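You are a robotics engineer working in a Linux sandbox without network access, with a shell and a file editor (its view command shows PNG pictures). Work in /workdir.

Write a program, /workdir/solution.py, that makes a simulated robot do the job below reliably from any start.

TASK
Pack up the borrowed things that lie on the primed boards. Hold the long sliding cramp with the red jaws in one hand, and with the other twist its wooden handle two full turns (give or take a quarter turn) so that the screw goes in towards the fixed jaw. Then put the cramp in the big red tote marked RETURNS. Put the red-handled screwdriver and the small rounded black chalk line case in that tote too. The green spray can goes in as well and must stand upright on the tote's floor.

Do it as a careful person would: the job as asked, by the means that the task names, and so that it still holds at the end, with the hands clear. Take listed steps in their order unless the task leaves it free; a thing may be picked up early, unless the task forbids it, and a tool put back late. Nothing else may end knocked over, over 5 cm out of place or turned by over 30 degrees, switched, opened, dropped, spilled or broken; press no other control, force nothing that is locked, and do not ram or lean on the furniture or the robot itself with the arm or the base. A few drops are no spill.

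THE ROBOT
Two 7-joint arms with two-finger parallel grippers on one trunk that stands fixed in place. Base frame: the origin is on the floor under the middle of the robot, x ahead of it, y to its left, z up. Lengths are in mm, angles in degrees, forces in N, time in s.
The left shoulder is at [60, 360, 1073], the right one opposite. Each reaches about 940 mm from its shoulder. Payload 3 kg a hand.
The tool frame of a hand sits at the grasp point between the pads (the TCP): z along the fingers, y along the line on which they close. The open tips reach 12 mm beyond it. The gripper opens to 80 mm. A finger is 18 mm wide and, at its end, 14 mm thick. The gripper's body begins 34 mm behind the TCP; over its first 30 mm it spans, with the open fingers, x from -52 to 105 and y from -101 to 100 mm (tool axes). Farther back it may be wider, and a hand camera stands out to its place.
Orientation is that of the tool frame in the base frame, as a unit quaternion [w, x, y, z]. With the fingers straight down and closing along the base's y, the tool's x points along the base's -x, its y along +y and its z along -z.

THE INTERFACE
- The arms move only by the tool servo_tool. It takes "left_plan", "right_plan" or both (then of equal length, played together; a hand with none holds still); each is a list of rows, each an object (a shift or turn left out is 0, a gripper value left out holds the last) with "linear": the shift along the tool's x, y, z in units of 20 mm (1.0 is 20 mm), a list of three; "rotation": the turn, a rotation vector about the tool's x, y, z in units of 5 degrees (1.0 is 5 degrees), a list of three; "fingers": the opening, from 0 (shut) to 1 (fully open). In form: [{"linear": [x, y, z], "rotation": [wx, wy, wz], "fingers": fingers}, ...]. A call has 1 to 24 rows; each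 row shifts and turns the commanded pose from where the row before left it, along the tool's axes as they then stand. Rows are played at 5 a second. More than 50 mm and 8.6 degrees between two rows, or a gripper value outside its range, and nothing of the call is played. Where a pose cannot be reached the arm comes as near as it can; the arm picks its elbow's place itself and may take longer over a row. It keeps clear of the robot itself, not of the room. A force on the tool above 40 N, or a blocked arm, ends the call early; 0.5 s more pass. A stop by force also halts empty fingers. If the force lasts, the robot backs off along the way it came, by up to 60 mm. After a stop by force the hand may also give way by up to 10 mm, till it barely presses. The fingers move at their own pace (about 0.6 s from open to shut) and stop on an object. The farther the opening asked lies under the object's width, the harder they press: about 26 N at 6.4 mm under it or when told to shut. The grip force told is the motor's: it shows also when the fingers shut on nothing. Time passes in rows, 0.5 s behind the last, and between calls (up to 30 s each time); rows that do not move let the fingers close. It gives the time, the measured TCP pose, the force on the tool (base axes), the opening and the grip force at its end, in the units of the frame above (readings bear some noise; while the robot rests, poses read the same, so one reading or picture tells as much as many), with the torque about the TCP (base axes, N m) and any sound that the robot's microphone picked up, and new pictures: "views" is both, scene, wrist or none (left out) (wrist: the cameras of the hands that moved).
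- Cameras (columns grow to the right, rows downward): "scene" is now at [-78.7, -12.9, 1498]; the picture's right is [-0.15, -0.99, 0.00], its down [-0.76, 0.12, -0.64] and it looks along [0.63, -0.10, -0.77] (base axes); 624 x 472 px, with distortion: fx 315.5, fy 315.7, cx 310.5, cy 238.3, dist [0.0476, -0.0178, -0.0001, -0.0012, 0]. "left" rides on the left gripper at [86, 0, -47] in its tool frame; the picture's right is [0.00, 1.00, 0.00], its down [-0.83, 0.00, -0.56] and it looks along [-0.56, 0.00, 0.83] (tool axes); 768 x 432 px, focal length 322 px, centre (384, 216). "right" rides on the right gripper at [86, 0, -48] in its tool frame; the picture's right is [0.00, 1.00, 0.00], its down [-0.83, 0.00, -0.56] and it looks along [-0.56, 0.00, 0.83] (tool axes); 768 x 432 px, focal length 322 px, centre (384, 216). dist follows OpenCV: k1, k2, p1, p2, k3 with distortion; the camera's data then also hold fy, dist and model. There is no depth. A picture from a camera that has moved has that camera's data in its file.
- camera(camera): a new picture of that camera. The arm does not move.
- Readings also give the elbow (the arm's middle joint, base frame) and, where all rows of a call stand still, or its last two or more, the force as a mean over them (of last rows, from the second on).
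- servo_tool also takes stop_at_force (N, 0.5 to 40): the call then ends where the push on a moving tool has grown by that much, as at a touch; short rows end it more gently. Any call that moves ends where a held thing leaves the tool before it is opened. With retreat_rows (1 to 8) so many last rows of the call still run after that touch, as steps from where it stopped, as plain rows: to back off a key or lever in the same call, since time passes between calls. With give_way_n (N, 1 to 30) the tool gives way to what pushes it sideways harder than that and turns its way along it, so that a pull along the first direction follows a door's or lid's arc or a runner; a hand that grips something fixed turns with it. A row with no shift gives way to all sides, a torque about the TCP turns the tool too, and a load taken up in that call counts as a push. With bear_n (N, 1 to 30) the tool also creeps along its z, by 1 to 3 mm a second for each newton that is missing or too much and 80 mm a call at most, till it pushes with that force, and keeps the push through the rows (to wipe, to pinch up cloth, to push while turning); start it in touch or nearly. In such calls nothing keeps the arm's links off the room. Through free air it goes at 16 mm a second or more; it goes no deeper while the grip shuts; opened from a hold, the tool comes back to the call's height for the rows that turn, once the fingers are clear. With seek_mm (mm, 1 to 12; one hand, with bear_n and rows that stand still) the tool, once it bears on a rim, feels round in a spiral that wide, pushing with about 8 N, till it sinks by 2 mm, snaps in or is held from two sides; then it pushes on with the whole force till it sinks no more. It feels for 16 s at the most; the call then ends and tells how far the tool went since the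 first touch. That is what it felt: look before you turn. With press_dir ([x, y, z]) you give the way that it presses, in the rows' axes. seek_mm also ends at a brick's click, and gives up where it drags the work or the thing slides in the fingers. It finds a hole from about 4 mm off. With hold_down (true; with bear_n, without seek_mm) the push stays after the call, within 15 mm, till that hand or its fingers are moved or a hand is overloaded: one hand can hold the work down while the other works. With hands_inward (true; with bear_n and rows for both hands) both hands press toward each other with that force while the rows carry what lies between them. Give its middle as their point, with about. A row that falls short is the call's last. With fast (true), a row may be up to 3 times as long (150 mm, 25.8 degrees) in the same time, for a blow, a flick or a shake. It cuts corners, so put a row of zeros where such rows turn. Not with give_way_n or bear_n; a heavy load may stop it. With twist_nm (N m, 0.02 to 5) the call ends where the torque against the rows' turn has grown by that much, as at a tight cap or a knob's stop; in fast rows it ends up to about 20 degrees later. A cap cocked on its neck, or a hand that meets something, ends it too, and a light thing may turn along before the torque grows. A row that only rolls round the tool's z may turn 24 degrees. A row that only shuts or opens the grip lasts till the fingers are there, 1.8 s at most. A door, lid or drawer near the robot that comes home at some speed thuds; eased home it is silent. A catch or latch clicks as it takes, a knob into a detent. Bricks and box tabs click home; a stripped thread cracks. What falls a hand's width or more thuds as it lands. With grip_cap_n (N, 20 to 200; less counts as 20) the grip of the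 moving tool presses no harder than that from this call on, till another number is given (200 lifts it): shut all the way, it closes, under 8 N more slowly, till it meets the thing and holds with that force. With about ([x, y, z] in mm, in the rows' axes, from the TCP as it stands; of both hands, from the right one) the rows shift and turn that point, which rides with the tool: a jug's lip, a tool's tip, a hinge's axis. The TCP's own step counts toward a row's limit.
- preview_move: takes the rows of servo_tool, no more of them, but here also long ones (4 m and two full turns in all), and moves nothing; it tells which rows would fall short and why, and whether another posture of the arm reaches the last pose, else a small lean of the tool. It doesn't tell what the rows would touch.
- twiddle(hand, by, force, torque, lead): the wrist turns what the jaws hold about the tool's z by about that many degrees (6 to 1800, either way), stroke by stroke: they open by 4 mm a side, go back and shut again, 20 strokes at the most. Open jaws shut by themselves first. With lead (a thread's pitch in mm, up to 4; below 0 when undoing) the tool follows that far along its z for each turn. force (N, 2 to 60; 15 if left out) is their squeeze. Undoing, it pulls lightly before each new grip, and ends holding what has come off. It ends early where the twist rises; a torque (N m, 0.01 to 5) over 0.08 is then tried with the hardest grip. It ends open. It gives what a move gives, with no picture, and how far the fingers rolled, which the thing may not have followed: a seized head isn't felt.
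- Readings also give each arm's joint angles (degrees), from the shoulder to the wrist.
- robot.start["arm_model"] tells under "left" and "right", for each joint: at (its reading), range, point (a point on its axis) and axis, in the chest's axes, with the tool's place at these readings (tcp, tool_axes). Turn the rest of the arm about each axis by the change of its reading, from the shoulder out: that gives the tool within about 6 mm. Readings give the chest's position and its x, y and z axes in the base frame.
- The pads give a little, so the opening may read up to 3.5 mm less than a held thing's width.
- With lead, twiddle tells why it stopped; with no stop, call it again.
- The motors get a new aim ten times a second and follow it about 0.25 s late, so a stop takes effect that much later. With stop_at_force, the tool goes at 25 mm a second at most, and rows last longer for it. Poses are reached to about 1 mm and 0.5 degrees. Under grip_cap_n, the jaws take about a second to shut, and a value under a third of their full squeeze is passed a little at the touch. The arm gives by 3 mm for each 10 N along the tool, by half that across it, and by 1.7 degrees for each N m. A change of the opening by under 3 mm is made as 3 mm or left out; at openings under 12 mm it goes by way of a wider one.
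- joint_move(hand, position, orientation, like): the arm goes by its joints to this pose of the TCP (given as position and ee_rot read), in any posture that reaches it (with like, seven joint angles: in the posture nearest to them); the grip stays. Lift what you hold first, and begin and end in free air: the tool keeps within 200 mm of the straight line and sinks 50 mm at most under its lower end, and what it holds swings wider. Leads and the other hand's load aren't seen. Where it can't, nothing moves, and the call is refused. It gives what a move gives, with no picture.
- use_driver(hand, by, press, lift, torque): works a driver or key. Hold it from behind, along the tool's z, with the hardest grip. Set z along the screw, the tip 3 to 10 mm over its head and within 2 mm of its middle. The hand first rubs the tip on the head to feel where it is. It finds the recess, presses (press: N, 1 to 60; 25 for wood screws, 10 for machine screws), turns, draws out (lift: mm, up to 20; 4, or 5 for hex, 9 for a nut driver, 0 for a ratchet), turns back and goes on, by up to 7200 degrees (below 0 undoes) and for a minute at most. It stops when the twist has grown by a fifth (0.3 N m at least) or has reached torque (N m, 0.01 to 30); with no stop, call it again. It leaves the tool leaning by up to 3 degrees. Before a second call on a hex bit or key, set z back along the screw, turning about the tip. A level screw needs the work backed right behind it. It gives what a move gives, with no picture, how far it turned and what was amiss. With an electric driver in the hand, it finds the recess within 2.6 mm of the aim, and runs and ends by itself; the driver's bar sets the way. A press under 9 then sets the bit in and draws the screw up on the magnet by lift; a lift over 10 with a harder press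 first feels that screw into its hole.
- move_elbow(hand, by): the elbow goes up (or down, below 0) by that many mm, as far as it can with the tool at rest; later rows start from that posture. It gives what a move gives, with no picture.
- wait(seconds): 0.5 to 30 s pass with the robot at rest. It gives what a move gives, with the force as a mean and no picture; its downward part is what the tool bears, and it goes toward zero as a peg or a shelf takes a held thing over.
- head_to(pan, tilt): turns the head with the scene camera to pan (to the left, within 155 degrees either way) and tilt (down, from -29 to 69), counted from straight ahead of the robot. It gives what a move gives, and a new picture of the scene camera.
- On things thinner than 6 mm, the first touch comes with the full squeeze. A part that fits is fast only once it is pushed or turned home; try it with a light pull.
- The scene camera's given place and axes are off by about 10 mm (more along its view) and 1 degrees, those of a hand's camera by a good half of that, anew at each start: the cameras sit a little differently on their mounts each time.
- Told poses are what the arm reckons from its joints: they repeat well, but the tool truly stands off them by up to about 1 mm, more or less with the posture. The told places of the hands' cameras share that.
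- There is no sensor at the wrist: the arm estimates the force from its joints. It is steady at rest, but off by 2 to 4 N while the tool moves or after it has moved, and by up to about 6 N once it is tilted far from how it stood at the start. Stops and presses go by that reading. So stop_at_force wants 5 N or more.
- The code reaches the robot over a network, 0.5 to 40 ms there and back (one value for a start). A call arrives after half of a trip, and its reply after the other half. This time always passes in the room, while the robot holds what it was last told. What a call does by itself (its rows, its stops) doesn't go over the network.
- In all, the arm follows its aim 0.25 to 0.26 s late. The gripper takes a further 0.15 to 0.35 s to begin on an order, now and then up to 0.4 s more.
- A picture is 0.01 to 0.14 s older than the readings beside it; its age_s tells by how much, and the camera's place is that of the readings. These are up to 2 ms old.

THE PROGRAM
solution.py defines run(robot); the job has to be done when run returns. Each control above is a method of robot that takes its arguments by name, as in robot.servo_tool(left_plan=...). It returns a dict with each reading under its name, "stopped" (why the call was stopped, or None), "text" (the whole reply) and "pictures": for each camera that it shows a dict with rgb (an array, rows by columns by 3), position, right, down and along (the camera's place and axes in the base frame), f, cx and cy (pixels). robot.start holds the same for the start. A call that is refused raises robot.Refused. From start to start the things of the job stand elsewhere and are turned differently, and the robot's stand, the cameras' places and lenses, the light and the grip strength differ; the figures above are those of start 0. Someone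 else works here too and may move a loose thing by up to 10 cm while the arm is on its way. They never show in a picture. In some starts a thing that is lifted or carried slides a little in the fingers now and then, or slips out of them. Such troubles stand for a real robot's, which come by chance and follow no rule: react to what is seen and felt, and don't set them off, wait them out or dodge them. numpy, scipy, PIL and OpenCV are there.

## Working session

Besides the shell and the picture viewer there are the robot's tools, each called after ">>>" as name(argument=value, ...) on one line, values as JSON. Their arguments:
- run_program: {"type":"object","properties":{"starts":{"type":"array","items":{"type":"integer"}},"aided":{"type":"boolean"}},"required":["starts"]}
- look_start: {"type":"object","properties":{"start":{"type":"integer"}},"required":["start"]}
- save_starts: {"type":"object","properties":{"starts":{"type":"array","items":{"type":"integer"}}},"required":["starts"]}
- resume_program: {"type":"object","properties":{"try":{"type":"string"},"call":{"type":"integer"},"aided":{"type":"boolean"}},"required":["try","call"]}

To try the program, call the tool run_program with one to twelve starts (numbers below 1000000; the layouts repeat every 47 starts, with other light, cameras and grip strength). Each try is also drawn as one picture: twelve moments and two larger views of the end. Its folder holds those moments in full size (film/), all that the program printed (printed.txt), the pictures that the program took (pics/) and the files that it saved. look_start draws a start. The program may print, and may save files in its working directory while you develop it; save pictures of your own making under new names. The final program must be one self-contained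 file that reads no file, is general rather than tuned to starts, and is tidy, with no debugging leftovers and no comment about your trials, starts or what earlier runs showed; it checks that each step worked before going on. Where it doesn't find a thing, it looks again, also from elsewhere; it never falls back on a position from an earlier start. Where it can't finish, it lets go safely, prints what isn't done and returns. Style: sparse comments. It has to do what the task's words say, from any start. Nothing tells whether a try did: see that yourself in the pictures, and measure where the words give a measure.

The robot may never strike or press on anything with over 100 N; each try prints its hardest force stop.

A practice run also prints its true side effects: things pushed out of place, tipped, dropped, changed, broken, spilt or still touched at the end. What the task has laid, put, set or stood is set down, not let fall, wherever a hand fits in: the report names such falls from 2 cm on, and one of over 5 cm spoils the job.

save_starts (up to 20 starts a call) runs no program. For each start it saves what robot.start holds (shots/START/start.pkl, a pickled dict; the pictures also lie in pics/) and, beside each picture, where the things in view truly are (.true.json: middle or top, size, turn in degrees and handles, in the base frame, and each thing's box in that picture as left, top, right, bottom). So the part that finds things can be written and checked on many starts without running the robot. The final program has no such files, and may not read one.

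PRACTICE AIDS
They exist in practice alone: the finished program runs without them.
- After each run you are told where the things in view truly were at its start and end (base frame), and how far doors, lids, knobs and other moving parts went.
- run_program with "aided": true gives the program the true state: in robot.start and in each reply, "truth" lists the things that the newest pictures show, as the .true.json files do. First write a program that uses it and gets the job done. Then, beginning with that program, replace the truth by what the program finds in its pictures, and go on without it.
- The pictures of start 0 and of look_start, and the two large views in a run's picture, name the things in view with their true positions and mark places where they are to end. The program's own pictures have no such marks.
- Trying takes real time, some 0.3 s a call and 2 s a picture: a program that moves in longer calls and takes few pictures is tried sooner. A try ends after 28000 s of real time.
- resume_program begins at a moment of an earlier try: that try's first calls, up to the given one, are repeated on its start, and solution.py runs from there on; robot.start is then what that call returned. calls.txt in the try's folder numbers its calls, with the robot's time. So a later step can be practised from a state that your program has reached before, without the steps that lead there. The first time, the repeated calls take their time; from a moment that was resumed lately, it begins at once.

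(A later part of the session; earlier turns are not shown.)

```bash
cd /workdir; cat src/a_geometry.py src/b_things.py
```

```text
"""Screw the cramp's handle in by two turns, then pack the borrowed things in the RETURNS tote.

Poses are 4x4 matrices in the base frame (mm, degrees); most helpers also take stacks of them.
"""
from collections import namedtuple
from contextlib import suppress
from functools import partial

import cv2
import numpy as np
from numpy.linalg import inv, norm
from scipy.spatial import KDTree
from scipy.spatial.distance import cdist
from scipy.spatial.transform import Rotation

X, Y, Z = np.eye(3)
DOWN = np.diag([-1.0, 1.0, -1.0, 1.0])
BOARD = 812.0
HANDS = ('right', 'left')
OTHER = {'left': 'right', 'right': 'left'}
rng = np.random.default_rng(0)


class Setback(Exception):
    """A step did not work out and has to be tried afresh."""


class Impasse(Setback):
    """No way was found to do a step."""


class Blocked(Impasse):
    """No hand gets at a thing where it lies."""


# ---------------------------------------------------------------- geometry

def frame(axes, origin):
    pose = np.eye(4)
    pose[:3, :3], pose[:3, 3] = np.transpose(axes), origin
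    return pose


def shift(x=0.0, y=0.0, z=0.0):
    offset = np.stack(np.broadcast_arrays(x, y, z), -1)
    pose = np.tile(np.eye(4), offset.shape[:-1] + (1, 1))
    pose[..., :3, 3] = offset
    return pose


def spin(vector):
    vector = np.asarray(vector, float)
    pose = np.tile(np.eye(4), vector.shape[:-1] + (1, 1))
    turned = Rotation.from_rotvec(vector.reshape(-1, 3), degrees=True).as_matrix()
    pose[..., :3, :3] = turned.reshape(vector.shape + (3,))
    return pose


def turn(axis, degrees):
    return spin(np.asarray(degrees, float)[..., None] * axis)


def rotation_of(pose):
    """Rotation vector in degrees."""
    r = pose[..., :3, :3]
    skew = (r - r.swapaxes(-1, -2))[..., [2, 0, 1], [1, 2, 0]] / 2
    sine = norm(skew, axis=-1, keepdims=True) + 1e-12
    cosine = (np.trace(r, axis1=-2, axis2=-1)[..., None] - 1) / 2
    return skew / sine * np.degrees(np.arctan2(sine, cosine))


def heading(pose):
    return np.degrees(np.arctan2(pose[1, 0], pose[0, 0]))


def twist_of(pose):
    """The part of its turn that is about z, in degrees."""
    return np.degrees(np.arctan2(pose[..., 1, 0] - pose[..., 0, 1], pose[..., 0, 0] + pose[..., 1, 1]))


def between(at, corners):
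    """Points along a line through the corners, which are numbered from 0."""
    count = corners.shape[-2]
    return np.array([np.interp(at, range(count), corner) for corner in np.eye(count)]).T @ corners


def carried(pose, points):
    return points @ pose[..., :3, :3].swapaxes(-1, -2) + pose[..., None, :3, 3]


def carried_balls(pose, balls):
    centres = carried(pose, balls[:, :3])
    radii = np.broadcast_to(balls[:, 3:], centres.shape[:-1] + (1,))
    return np.concatenate([centres, radii], -1)


def grid(*axes):
    return [values.ravel() for values in np.meshgrid(*axes, indexing='ij')]


def box_gap(balls, boxes):
    """Least distance from a set of balls (x, y, z, radius) to boxes (pose, half sizes)."""
    least = np.full(balls.shape[:-1], 999.0)
    centres = balls[..., :3].reshape(-1, 3).T
    for pose, half in boxes:
        over = np.abs(pose[:3, :3].T @ (centres - pose[:3, 3:])) - np.reshape(half, (3, 1))
        distance = np.sqrt((over.clip(0) ** 2).sum(0)) + over.max(0).clip(max=0)
        least = np.minimum(least, distance.reshape(least.shape))
    return (least - balls[..., 3]).min(-1)


def turned_on_the_spot(poses, degrees):
    return poses @ spin(degrees[..., None] * poses[..., 2, :3])


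def gap_from_above(balls, others):
    """Least distance that the balls keep from the others as they come straight down."""
    offset = balls[..., :, None, :3] - others[:, :3]
    offset[..., 2] = (offset[..., 2] - balls[..., :, None, 3]).clip(0)
    return (norm(offset, axis=-1) - balls[..., :, None, 3] - others[:, 3]).min((-1, -2))


def ball_gap(a, b):
    square = ((a[..., :, None, :3] ** 2).sum(-1) + (b[..., None, :, :3] ** 2).sum(-1)
              - 2 * a[..., :3] @ b[..., :3].swapaxes(-1, -2))
    return (np.sqrt(square.clip(0)) - a[..., :, None, 3] - b[..., None, :, 3]).min((-1, -2))


# ---------------------------------------------------------------- the things

# Where fingers may close. The hand may tilt about the line of closing, or lean along it.
Site = namedtuple('Site', 'point closing width tilts cost leans', defaults=(0, (0,)))


class Part:
    """A convex piece of one colour; core and ring hold a few points inside and around it."""

    def __init__(self, colour, points):
        self.colour, self.points = colour, points
        low, high = points.min(0), points.max(0)
        half = (high - low) / 2
        inset = np.minimum(half, np.where(half < 0.7 * half.max(), 20, 12))
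        self.core = (low + high) / 2 + np.unique(np.stack(grid(*[(-1, 0, 1)] * 3), 1) * (half - inset), axis=0)
        around = np.delete(np.stack(grid((-1, 0, 1), (-1, 0, 1), [0]), 1), 4, 0)
        self.ring = (low + high) / 2 + around * (half + 12 + half[2] / 2) if half.min() < 50 else np.empty((0, 3))


def block(colour, xs, ys, zs):
    sides = [np.linspace(low, high, 2 + int((high - low) / 90)) for low, high in (xs, ys, zs)]
    return Part(colour, np.stack(grid(*sides), 1))


def lathe(colour, profile, axis=0, centre=(0, 0, 0)):
    angle = np.radians(np.arange(0, 360, 15))
    rings = [np.c_[np.full(len(angle), at), r * np.cos(angle), r * np.sin(angle)] for at, r in profile]
    return Part(colour, np.roll(np.vstack(rings), axis, 1) + centre)


def pebble(colour, half, radius):
    up, around = np.radians(grid(np.arange(11.25, 90, 22.5), np.arange(11.25, 90, 22.5)))
    corner = np.subtract(half, radius) + radius * np.c_[
        np.cos(up) * np.cos(around), np.cos(up) * np.sin(around), np.sin(up)]
    signs = np.stack(grid((-1, 1), (-1, 1), (-1, 1)), 1)
    return Part(colour, (signs[:, None] * corner).reshape(-1, 3))


class Thing:
    """A rigid thing made of convex parts, its origin in its middle."""
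    stances = [(np.eye(4), range(0, 360, 10))]  # how it may lie, and the headings to try
    spread = (7, 7, 2, 1, 1, 7)  # of a first guess: shifts, then turns
    tumbled = (8, 8, 8, 6, 6, 8)  # of a guess after it may have fallen
    seating = (5, 5, 0.5, 0.3, 0.3, 4)  # of a pose that lies flat on the boards
    pitches = (0,)  # at which it may be laid in the tote
    cruise = 35  # how high it is carried over the boards
    slender = True  # so that it may lean on something
    axis = np.zeros(3)  # about which it is round

    def __init__(self, name, parts):
        self.name, self.parts = name, parts
        self.labels = [part for part in parts if part.colour == 'pale']  # too faint to measure by
        self.marked = [part for part in parts if part.colour and part not in self.labels]
        self.coloured = [part for part in self.marked if part.colour != 'steel']
        self.points = np.vstack([part.points for part in parts])
        self.height = -self.points[:, 2].min()
        self.pose, self.sunk = None, 0  # how much higher a hand has to come from, as for a thing in the tote
        self.shapes, balls = [], []
        for part in parts:
            low, high = part.points.min(0), part.points.max(0)
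            middle, half = (low + high) / 2, (high - low) / 2
            self.shapes.append((shift(*middle), half))
            radius = np.sort(half)[1]
            reach = np.eye(3)[half.argmax()] * (half.max() - radius)
            count = 1 + int(np.ceil(2 * norm(reach) / max(radius, 10)))
            balls += [[*(middle + k * reach), radius] for k in np.linspace(-1, 1, count)]
        self.balls = np.array(balls)

    def boxes(self):
        return [(self.pose @ place, half) for place, half in self.shapes]

    def opening(self, width):
        """How far the fingers open to take it where it is that wide."""
        return min(width + (18 if self.sunk else 32), 80)

    def bottom(self):
        return carried(self.pose, self.points)[:, 2].min()

    def ground(self, point):
        """The height of what it lies on, below a point of its own."""
        if abs(self.pose[2, 2]) < 0.99:
            return self.bottom()
        return carried(self.pose, np.array([[*point[:2], 0]]))[0, 2] - self.height

    def stance(self):
        """The stance nearest to how it is turned now, on a floor at height 0."""
        nearest = max((stance for stance, _ in self.stances), key=lambda stance: stance[2, :3] @ self.pose[2, :3])
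        return shift(z=-carried(nearest, self.points)[:, 2].min()) @ nearest

    def unrolled(self, pose):
        """The same place, turned about its axis to be as near as may be to lying in its last stance."""
        poses = pose @ turn(self.axis, np.arange(0, 360, 3))
        return poses[(poses[:, 2, :3] @ self.stances[-1][0][2, :3]).argmax()]

    def seated(self):
        """The pose, laid flat on the boards."""
        stance = self.stance()
        return shift(*self.pose[:2, 3], BOARD) @ turn(Z, heading(self.pose @ inv(stance))) @ stance

    def distance(self, pose):
        """How far its coloured parts are from where they are at that pose."""
        points = np.vstack([part.core for part in self.coloured])
        return norm(carried(self.pose, points)[:, None] - carried(pose, points), axis=2).min(1).max()


class Cramp(Thing):
    """x runs from the fixed jaw to the handle, y from the screw to the bar."""
    stances = [(turn(X, over), range(0, 360, 3)) for over in (0, 180)]
    spread = (7, 7, 2, 1, 2, 3)
    tumbled = (8, 8, 7, 6, 3, 3)
    seating = (5, 5, 1.5, 1, 2, 2)
    cruise = 80
    HOLD = (-36, 30)  # on the bar, beside the point of balance
    ENDS = ((-189.5, 160), (204, -210))  # along x: an end of the bare bar, and what stays down when that is lifted
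    HANDLE = (148, -28, 0)
    PITCH = 2.0
    RAISE = 22

    def __init__(self):
        axis = (0, -28, 0)
        self.handle = lathe('wood', [(91, 7), (140, 10.4), (163, 10.2), (170.5, 5.3)], centre=axis)
        self.jaw = block('red', (49.5, 71.5), (-42, 42), (-10.3, 10.3))
        super().__init__('cramp', [
            self.handle,
            self.jaw,
            block('red', (-210, -189.5), (-42, 42), (-10.3, 10.3)),
            block('steel', (-190, 204), (21, 39), (-4, 4)),
            block(None, (204, 210.5), (18, 42), (-6, 6)),
            lathe(None, [(20, 8.5), (31, 8.5), (90, 5)], centre=axis)])

    def face(self):
        """1, or -1 when it is upside down."""
        return np.sign(self.pose[2, 2])

    def facing(self, poses):
        """The poses or, when it is upside down, their mirror images in the x-z plane."""
        return np.diag([1, self.face(), 1, 1]) @ poses @ np.diag([1, 1, self.face(), 1])

    def sites(self):
        return [Site((*self.HOLD, -4 * self.face()), Y, 18, (0, 10, 20, 28))]

    def end_sites(self, end):
        return [Site((end - np.sign(end) * inset, 30, -2 * self.face()), Y, 18, tilts)
                for inset, tilts in ((16, (0, 15)), (21, (30,)), (26, (42,)))]

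    def rake_sites(self):
        return [Site((at, 30, -4 * self.face()), Y, 18, (0, 20, 35)) for at in (-30, -5)]

    def rake_faces(self):
        """Where it can push a thing, along the x of each of these poses."""
        return self.facing(shift(-189.5, -24 * self.face()) @ turn(Y, [0, 9, 18]))

    def screw_in(self, degrees):
        self.handle.points[:, 0] -= self.PITCH * degrees / 360

    def wanted_rise(self):
        """How much higher the middle of the bar has to be for a deep grip."""
        return max(BOARD + self.RAISE - carried(self.pose, np.array([[*self.HOLD, 0]]))[0, 2], 0)

    def tipped(self, pivot, swivel):
        """The pose, swivelled about the pivot and tipped up for a deep grip."""
        hinge = shift(pivot, 0, -self.height * self.face())
        pitch = self.face() * np.degrees(self.wanted_rise() / (pivot - self.HOLD[0]))
        return self.pose @ hinge @ turn(Z, swivel) @ turn(Y, pitch) @ inv(hinge)


class Screwdriver(Thing):
    """x runs from the handle to the tip."""
    pitches = (0, 0, 5, 9, 13)
    axis = X

    def __init__(self):
        super().__init__('screwdriver', [
            lathe('scarlet', [(-117, 6.6), (-107, 12.7), (-70, 12.6), (-18, 8.2)]),
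            lathe('steel', [(-18, 2.5), (117, 2.5)])])

    def sites(self):
        return [Site((at, 0, 0), Y, 25, (0, 15, 30, 45), cost) for at, cost in ((-55, 0), (-68, 0.4))]

    def rake_sites(self):
        return [Site((at, 0, 0), Y, 25, (0, 30, 45, 55), cost) for at, cost in ((-68, 0), (-92, 0.5))]

    def rake_faces(self):
        return shift(78) @ turn(Z, [-90, 90, -90, 90]) @ turn(Y, [0, 0, -10, -10])


class ChalkLine(Thing):
    stances = [(np.eye(4), range(0, 180, 20))]
    spread = (7, 7, 2, 1, 1, 15)
    tumbled = (8, 8, 8, 4, 4, 15)
    slender = False

    def __init__(self):
        super().__init__('chalk line', [pebble('black', (34.5, 19.3, 22.5), 14.6)])

    def sites(self):
        tilts = (0, 15, 30, 40, 50, 58)
        askew = [Site((0, 0, -6), turn(Z, by)[:3, 1], 40, tilts, abs(by) / 20) for by in (0, -15, 15)]
        return askew + [Site((0, 0, -6), X, 70, tilts, 1.2)]


class Can(Thing):
    stances = [(np.eye(4), [0]), (turn(Y, 90), range(0, 360, 15))]
    axis = Z

    def __init__(self):
        super().__init__('spray can', [
            lathe('green', [(8.5, 27.8), (89.7, 26.5)], axis=2),
            lathe('pale', [(-90, 28), (8.5, 28)], axis=2)])

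    def sites(self):
        if not self.upright():
            return [Site((0, 0, at), self.across(), 56, tilts, abs(at) / 30, (0, -12, 12, -23, 23))
                    for at, tilts in ((-50, (30,)), (-20, (0, 15)), (0, (0, 15)), (20, (0, 15)), (50, (30,)))]
        return [Site((0, 0, 90 - depth), turn(Z, by)[:3, 1], 56, tilts) for by in range(0, 180, 15)
                for depth, tilts in ((29, (0,)), (22, (20,)), (19, (35,)), (17, (50, 65, 80)))]

    def across(self):
        return np.cross(self.pose[2, :3], Z)

    def upright(self):
        return self.pose[2, 2] > 0.9

    def standing_up(self):
        """Poses that tip it up onto its foot, within the place where it lies."""
        level = np.cross(self.pose[:3, 2], Z)
        level /= norm(level)
        angles = np.linspace(0, np.degrees(np.arccos(self.pose[2, 2])), 7)
        poses = shift(*self.pose[:3, 3]) @ turn(level, angles) @ inv(shift(*self.pose[:3, 3])) @ self.pose
        return shift(z=self.bottom() - carried(poses, self.points)[..., 2].min(1)) @ poses


class Tote(Thing):
    stances = [(np.eye(4), range(0, 180, 15))]
    spread = tumbled = (14, 14, 1, 0.1, 0.1, 4)
    seating = (5, 5, 0.5, 0.1, 0.1, 1.5)
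    slender = False
    INNER = np.array([176.0, 156.0])
    FLOOR, RIM = -96.0, 100.0

    def __init__(self):
        foot, rim = pebble(None, (179, 158.5, 9), 9).points, pebble(None, (182, 162, 9), 9).points
        corners = np.vstack([foot * (1, 1, 0) - 100 * Z, rim * (1, 1, 0) + 99 * Z])
        walls = block(None, (-176, 176), (-156, 156), (-99, 99)).points
        super().__init__('tote', [Part('brick', np.vstack([np.unique(corners, axis=0), walls]))])
        self.shapes = ([(shift(x=side * 179), (3, 162, 100)) for side in (-1, 1)]
                       + [(shift(y=side * 159), (182, 3, 100)) for side in (-1, 1)])

    def holds(self, thing):
        points = carried(inv(self.pose) @ thing.pose, thing.points)
        return (np.abs(points[:, :2]) < self.INNER + 12).all() and points[:, 2].max() < self.RIM


PADS = [Part('black', np.array([[x, side * y, z] for x in (-6.5, 7.7) for y, z in (
    (39.3, -6.5), (48 + x / 10, -6.5), (39.3, 10.5), (50, 10.5))])) for side in (-1, 1)]
```

```bash
cd /workdir; cat src/c_vision.py
```

```text
# ---------------------------------------------------------------- seeing

Edges = namedtuple('Edges', 'slopes misses found noise reach share')
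Fit = namedtuple('Fit', 'poses covariance seen match')  # how many whole outlines showed, and what share matched
DRIFT = (2, 2, 0.4, 0.2, 0.2, 1.5)


def sample(image, pixels):
    return np.concatenate([cv2.remap(image, chunk, None, cv2.INTER_LINEAR, borderMode=cv2.BORDER_REPLICATE)
                           for chunk in np.array_split(pixels.astype(np.float32), 1 + len(pixels) // 30000)])


def hidden(eye, points, boxes, balls):
    """Which of the points lie behind a box or a ball."""
    rays, centres = points - eye, balls[:, :3] - eye
    along = rays @ centres.T
    square = (rays ** 2).sum(1)[:, None]
    nearest = (along / square).clip(0, 1)
    covered = ((centres ** 2).sum(1) - 2 * nearest * along + nearest ** 2 * square < balls[:, 3] ** 2).any(1)
    for pose, half in boxes:
        origin, directions = (eye - pose[:3, 3]) @ pose[:3, :3], rays @ pose[:3, :3] + 1e-9
        low, high = (-origin - half) / directions, (half - origin) / directions
        covered |= np.minimum(low, high).max(1).clip(0) < np.maximum(low, high).min(1).clip(max=1)
    return covered


class Camera:
    """pose is how far the camera sits from where it is told to be; white is the boards' colour in it."""

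    def __init__(self, name):
        self.name, self.pose, self.white = name, np.eye(4), None


class View:
    """A picture as maps that are about 1 on a part of each colour and 0 on the boards."""

    def __init__(self, camera, picture, robot_balls, fingers=None):
        self.camera, self.robot_balls, self.fingers = camera, robot_balls, fingers
        self.told = frame([picture['right'], picture['down'], picture['along']], picture['position'])
        self.focal, self.centre = picture['f'], np.array([picture['cx'], picture['cy']])
        rgb = np.asarray(picture['rgb'], np.float32)
        if picture.get('dist') is not None:
            lens, ideal = (np.array([[self.focal, 0, picture['cx']], [0, fy, picture['cy']], [0, 0, 1]])
                           for fy in (picture['fy'], self.focal))
            rgb = cv2.undistort(rgb, lens, np.array(picture['dist']), None, ideal)
        self.rgb = cv2.GaussianBlur(rgb, (0, 0), 0.6) + 6
        self.size = np.array(rgb.shape[1::-1])
        if camera.white is None:
            x, y = grid(np.arange(400, 1000, 15), np.arange(-300, 700, 15))
            pixels, inside = self.project(np.c_[x, y, np.full(len(x), BOARD)])
            colours = sample(self.rgb, pixels[None, inside])[0]
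            camera.white = np.median(colours[colours[:, 1] > 0.75 * np.percentile(colours[:, 1], 85)], 0)
        r, g, b = np.log(self.rgb / camera.white).transpose(2, 0, 1)
        yellow = g - b
        red = r - g - 0.65 * yellow  # the same in daylight and lamplight
        plain = (2 - np.abs(red) / 0.2).clip(0, 1)
        self.shades = {'brick': red / 0.4, 'red': red / 0.6, 'scarlet': red / 0.95, 'green': -red / 0.65,
                       'wood': plain * yellow / 0.42, 'black': plain * -g / 1.3, 'pale': (b - r) / 0.35}

    def eye(self):
        return self.told @ self.camera.pose

    def project(self, points, eye=None):
        """Pixels, and which of them are in the picture."""
        local = carried(inv(self.eye() if eye is None else eye), points)
        pixels = self.focal * local[..., :2] / local[..., 2:].clip(1) + self.centre
        return pixels, (local[..., 2] > 25) & ((pixels > 3) & (pixels < self.size - 4)).all(-1)

    def contrast(self, part, poses, boxes):
        """For each pose, how much more of its colour is on the part than around it."""
        points, count = carried(poses, np.vstack([part.core, part.ring])), len(part.core)
        pixels, shown = self.project(points)
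        shade = sample(self.shades[part.colour], pixels).clip(0, 1.2 if len(part.ring) else 0.8)
        around = (shade * shown)[:, count:].sum(1) / shown[:, count:].sum(1).clip(1)
        contrast = ((shade - around[:, None] - 0.2) * shown)[:, :count].mean(1)
        return contrast * ~hidden(self.eye()[:3, 3], points[:, count // 2], boxes, self.robot_balls)

    def blobs(self, part, heights):
        """Places at these heights where a patch of the part's colour and about its size is seen."""
        eye, places = self.eye(), []
        area = np.sort(np.ptp(part.points, axis=0))[1:].prod()
        for level in (0.45, 0.8):
            mask = cv2.morphologyEx((self.shades[part.colour] > level).view(np.uint8), cv2.MORPH_OPEN, np.ones((2, 2)))
            _, _, stats, middles = cv2.connectedComponentsWithStats(mask, connectivity=4)
            rays = np.c_[(middles[1:] - self.centre) / self.focal, np.ones(len(middles) - 1)] @ eye[:3, :3].T
            depth = (np.reshape(heights, (-1, 1)) - eye[2, 3]) / rays[:, 2].clip(max=-1e-3)
            share = stats[1:, cv2.CC_STAT_AREA] * (depth / self.focal) ** 2 / area
            places.append((eye[:3, 3] + depth[..., None] * rays)[(depth > 0) & (share > 0.15) & (share < 3.5)])
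        places = np.vstack(places)
        return places[(places[:, 0] > 120) & (places[:, 0] < 1200) & (np.abs(places[:, 1]) < 900)]

    def outline(self, part, pose, eye):
        """Points round the part's silhouette, with their outward directions in the picture."""
        corners = part.points[carried(inv(eye) @ pose, part.points)[:, 2] > 25]
        if len(corners) < 4:
            return np.empty((0, 3)), np.empty((0, 2))
        pixels = self.project(carried(pose, corners), eye)[0]
        hull = cv2.convexHull(pixels.astype(np.float32), returnPoints=False).ravel()
        after = np.roll(hull, -1)
        sides = pixels[after] - pixels[hull]
        lengths = norm(sides, axis=1) + 1e-6
        ends = np.cumsum(lengths)
        count = int(np.clip(ends[-1] / 3, 12, 90))
        at = (np.arange(count) + 0.5) * ends[-1] / count
        i = np.searchsorted(ends, at)
        back = ((ends[i] - at) / lengths[i])[:, None]
        return back * corners[hull[i]] + (1 - back) * corners[after[i]], sides[i, ::-1] * (1, -1) / lengths[i, None]

    def steps(self, colour, pixels, normals, reach):
        """How far out from each pixel the colour ends, and whether it does."""
        offsets = np.arange(-int(2 * reach) - 4, int(2 * reach) + 5) / 2
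        lines = pixels[:, None] + offsets[:, None] * normals[:, None]
        rgb = sample(self.rgb, lines)
        change = norm(rgb[:, 2:] - rgb[:, :-2], axis=2)
        if colour == 'steel':
            gate = 4 * change[:, 3:-3] / rgb[:, 4:-4].sum(2) ** 0.5 / 20
        else:
            shade = sample(self.shades[colour], lines)
            beyond = shade if colour == 'black' else np.maximum.accumulate(shade[:, ::-1], 1)[:, ::-1]
            gate = (shade[:, :-8] - beyond[:, 8:]).clip(0, 0.8) * (4 * shade[:, :-8] - 1).clip(0, 1)
        top = (gate * np.sqrt(change[:, 3:-3]) * np.exp(-(offsets[4:-4] / reach) ** 2 / 2)).argmax(1)
        rows, around = np.arange(len(top)), top[:, None] + np.arange(1, 6)
        weights = change[rows[:, None], around] ** 3 + 1e-6
        return (offsets[around + 1] * weights).sum(1) / weights.sum(1), gate[rows, top] > 0.25

    def edges(self, part, pose, eye, boxes, covariance, narrowing):
        """Matches the silhouette to the picture; slopes are by shifts and turns of the part and of the camera."""
        points, normals = self.outline(part, pose, eye)
        whole = len(points)
        pixels, keep = self.project(carried(pose, points), eye)
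        if boxes is not None and keep.any():
            keep &= ~hidden(eye[:3, 3], carried(pose, points), boxes, self.robot_balls)
        if keep.sum() < 4:
            return None
        points, normals, pixels = points[keep], normals[keep], pixels[keep]
        relative = inv(eye) @ pose
        local = carried(relative, points)
        scale = self.focal / local[:, 2:]
        slope = scale * np.c_[normals, -(normals * local[:, :2]).sum(1) / local[:, 2]]
        own = slope @ relative[:3, :3]
        slopes = np.hstack([own, np.radians(np.cross(points, own)), -slope, -np.radians(np.cross(local, slope))])
        doubt = np.sqrt(((slopes @ covariance) * slopes).sum(1).mean())
        reach = np.clip(2.5 * doubt * narrowing, max(2.0, 1.5 * np.median(scale)), 50)
        if part.colour == 'steel' and narrowing > 0.2:
            return None
        misses, found = self.steps(part.colour, pixels, normals, reach)
        noise = np.hypot(0.4, 0.4 * scale[:, 0]) * max(1, len(points) / 10) ** 0.5
        return Edges(slopes, misses, found, noise * (3 if part.colour == 'steel' else 1), reach, len(points) / whole)


class Eyes:
    """Keeps the poses of the things and the cameras' mounts, with a Kalman filter over them all."""

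    def __init__(self, rig, things):
        self.rig, self.things = rig, things
        self.cameras = {name: Camera(name) for name in ('scene', *HANDS)}
        self.slots = {body: np.arange(6) + 6 * i for i, body in enumerate([*self.cameras.values(), *things])}
        spread = np.ones(6 * len(self.slots))
        spread[:18] = 7, 7, 13, 0.8, 0.8, 0.8, *(4, 4, 7.5, 0.45, 0.45, 0.45) * 2
        self.covariance = np.diag(spread ** 2)

    def view(self, name):
        rig = self.rig
        rig.call('camera', camera=name)
        balls = []
        for hand in HANDS:
            fingers = finger_balls(rig.width(hand))
            balls.append(carried_balls(rig.tool(hand), fingers * (1, 1, 1, 1.25)) if hand == name
                         else rig.arms[hand].balls(rig.joints(hand), np.vstack([PALM, fingers])))
        fingers = rig.tool(name) if name in HANDS and rig.width(name) > 79 else None
        return View(self.cameras[name], rig.state['pictures'][name], np.vstack(balls), fingers)

    def boxes(self, but):
        return [box for thing in self.things if thing is not but and thing.pose is not None for box in thing.boxes()]

    def doubting(self, thing, spread, afresh=True):
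        """The covariance with this spread for the thing, instead of or on top of what it had."""
        covariance, slot = self.covariance.copy(), self.slots[thing]
        if afresh:
            covariance[slot] = covariance[:, slot] = 0
        covariance[slot, slot] += np.square(spread)
        return covariance

    def fit(self, views, guesses, covariance, pads=()):
        """Moves the guessed poses and the cameras until the silhouettes match; nothing is kept yet."""
        starts = {body: guesses.get(body, body.pose) for body in self.slots}
        boxes = {thing: self.boxes(thing) for thing in guesses}
        prior, state = inv(covariance), np.zeros(len(covariance))

        def pose_of(body):
            change = state[self.slots[body]]
            return starts[body] @ shift(*change[:3]) @ spin(change[3:])

        for narrowing in (1, 0.6, 0.35, 0.2, 0.1, 0):
            matches, poses = [], {thing: pose_of(thing) for thing in guesses}
            seen, found = dict.fromkeys(guesses, 0.0), dict.fromkeys(guesses, 0.0)
            for view in views:
                eye, mount = view.told @ pose_of(view.camera), self.slots[view.camera]
                for thing in guesses:
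                    slots = np.r_[self.slots[thing], mount]
                    for part in thing.marked:
                        edges = view.edges(part, poses[thing], eye, boxes[thing], covariance[np.ix_(slots, slots)], narrowing)
                        if edges:
                            matches.append((slots, edges))
                            share = edges.share / len(thing.marked)
                            seen[thing] += share
                            found[thing] += share * (edges.found & (np.abs(edges.misses) < 0.8 * edges.reach)).mean()
                for part in pads if view.fingers is not None else ():
                    spread = np.pad(covariance[np.ix_(mount, mount)], (6, 0))
                    edges = view.edges(part, view.fingers, eye, None, spread, narrowing)
                    if edges:
                        matches.append((mount, edges._replace(slopes=edges.slopes[:, 6:])))
            step = np.zeros_like(state)
            for strictness in (1, 2, 3):
                information, pull = prior.copy(), -prior @ state
                for slots, edges in matches:
                    left = edges.misses - edges.slopes @ step[slots]
                    weights = edges.found / edges.noise ** 2 / (1 + (strictness * left / edges.reach) ** 2) ** 2
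                    information[np.ix_(slots, slots)] += edges.slopes.T * weights @ edges.slopes
                    pull[slots] += edges.slopes.T * weights @ edges.misses
                step = np.linalg.solve(information, pull)
            state += step
        poses = {body: pose_of(body) for body in starts if starts[body] is not None}
        return Fit(poses, inv(information), seen, {thing: found[thing] / max(seen[thing], 0.1) for thing in seen})

    def keep(self, fit):
        self.covariance = fit.covariance
        for body, pose in fit.poses.items():
            body.pose = pose

    def sift(self, thing, views, poses, jostle, sizes):
        """The few poses at which the thing's colours show best, after jostling them by ever less."""
        boxes = self.boxes(thing)
        for size in (0, *sizes):
            if not poses:
                break
            tries = np.concatenate([poses, *jostle(np.array(poses), size)]) if size else np.array(poses)
            merit = np.zeros(len(tries))
            for view in views:
                for part in thing.coloured + thing.labels:
                    merit += view.contrast(part, tries, boxes)
            merit[box_gap(carried_balls(tries, thing.balls), boxes) < -0.7 * thing.balls[:, 3].min()] = 0
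            poses, least = [], max(0.1, 0.4 * merit.max())
            while len(poses) < (4 if size == sizes[-1] else 8) and merit.max() > least:
                pose = tries[merit.argmax()]
                poses.append(pose)
                merit[(norm(tries[:, :3, 3] - pose[:3, 3], axis=1) < 25) & (tries[:, :3, 0] @ pose[:3, 0] > 0.9)] = 0
        return poses

    def guesses(self, thing, views, stances=1):
        """The likeliest poses of the thing in each of its first stances, going by patches of its colours."""
        def jostle(poses, size):
            x, y, yaw = rng.normal(size=(3, 60, 1)) * np.reshape((wide, wide, thing.spread[5]), (3, 1, 1)) * size
            return shift(x, y) @ turned_on_the_spot(poses, yaw)

        wide, likeliest = max(6, 0.1 * np.ptp(thing.points[:, 1])), []
        for resting, yaws in thing.stances[:stances]:
            poses, height = [], -carried(resting, thing.points)[:, 2].min()
            for part in thing.coloured:
                middle = carried(resting, part.core).mean(0)
                places = np.vstack([view.blobs(part, BOARD + height + middle[2]) for view in views])
                places = places[np.unique(places // 8, axis=0, return_index=True)[1]]
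                turns = turn(Z, yaws) @ shift(*-middle) @ resting
                poses += list((shift(*places.T)[:, None] @ turns).reshape(-1, 4, 4))
            likeliest += self.sift(thing, views, poses, jostle, (1.5, 0.7, 0.3))
        return likeliest

    def wild_guesses(self, thing, views):
        """The same for a thing that may lean or perch in any way, from where several views see one patch."""
        def jostle(poses, size):
            hubs = shift(*rng.choice([part.core.mean(0) for part in thing.coloured], 150).T)
            offsets, vectors = rng.normal(size=(2, 150, 3)) * size
            return poses @ (hubs @ shift(*offsets.T) @ spin(vectors * thing.tumbled[3:] / 3) @ inv(hubs))[:, None]

        poses, turns = [], spin(Rotation.random(1500, rng).as_rotvec(degrees=True))
        for part in thing.coloured:
            sightings = [view.blobs(part, BOARD + np.arange(0, 240, 8)) for view in views]
            places = np.vstack(sightings)
            votes = sum(np.exp(-(KDTree(seen).query(places)[0] / 12) ** 2) for seen in sightings if len(seen))
            for _ in range(4):
                if np.max(votes) > 1.5:
                    place = places[votes.argmax()]
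                    votes[norm(places - place, axis=1) < 40] = 0
                    tries = shift(*place) @ turns @ shift(*-part.core.mean(0))
                    poses += list(tries[carried(tries, thing.balls[:, :3])[..., 2].min(1) > BOARD - 30])
        return [thing.unrolled(pose) for pose in self.sift(thing, views, poses, jostle, (7, 5, 4, 3, 2, 1.5, 1))]

    def search(self, thing, views, poses, spread):
        """The best fit from these poses, if any is convincing."""
        def merit(fit):
            labels = sum(view.contrast(part, fit.poses[thing][None], [])[0] for view in views for part in thing.labels)
            return fit.seen[thing] * (fit.match[thing] - 0.5) + labels / 4

        covariance = self.doubting(thing, spread)
        fits = [self.fit(views, {thing: pose}, covariance) for pose in poses if pose is not None]
        fits = [fit for fit in fits if fit.match[thing] > 0.62 and fit.seen[thing] > min(0.12 * len(views), 1)
                and carried(fit.poses[thing], thing.points)[:, 2].min() > BOARD - 50]
        return max(fits, key=merit, default=None)

    def locate(self, things, views, tumbled):
        """Searches for each of the things, then fits them and the cameras all together."""
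        before, last = self.covariance, {thing: thing.pose for thing in things}
        for thing in things:
            thing.pose = None
        self.keep(self.fit(views, {}, before, PADS))
        for thing in things:
            poses = self.guesses(thing, views, len(thing.stances) if tumbled else 1)
            fit = self.search(thing, views, [last[thing], *poses], thing.tumbled if tumbled else thing.spread)
            if tumbled and thing.slender and not fit:
                fit = self.search(thing, views, self.wild_guesses(thing, views), thing.tumbled)
            if fit:
                self.keep(fit)
        self.covariance, guesses = before, {}
        for thing in things:
            if thing.pose is not None:
                flat = not tumbled or abs(thing.pose[2, 2]) > 0.9 and thing.distance(thing.seated()) < 6
                guesses[thing] = thing.seated() if flat else thing.pose
                self.covariance = self.doubting(thing, thing.seating if flat else thing.tumbled)
        self.keep(self.fit(views, guesses, self.covariance, PADS))

    def follow(self, thing, views, spread=DRIFT, drops=(0,)):
        """Corrects the pose, or one lower by a drop, by about that spread; tells whether the thing was seen there."""
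        covariance = self.doubting(thing, spread, afresh=False)
        fits = {drop: self.fit(views, {thing: shift(z=-drop) @ thing.pose}, covariance) for drop in drops}
        fit = fits[max(drops, key=lambda drop: fits[drop].match[thing] - drop / 300)]
        if fit.match[thing] < 0.28:
            return False
        self.keep(fit)
        return True

    def has_moved(self, thing, views):
        here = self.fit(views, {thing: thing.pose}, self.doubting(thing, DRIFT, afresh=False))
        if here.seen[thing] < 0.3:
            return False
        if here.match[thing] > 0.7:
            return thing.distance(here.poses[thing]) > 25
        near = [pose for pose in self.guesses(thing, views) if norm(pose[:3, 3] - thing.pose[:3, 3]) < 140]
        there = self.search(thing, views, [thing.pose, *near], thing.spread)
        return bool(there) and there.match[thing] > here.match[thing] + 0.15 and thing.distance(there.poses[thing]) > 25
```

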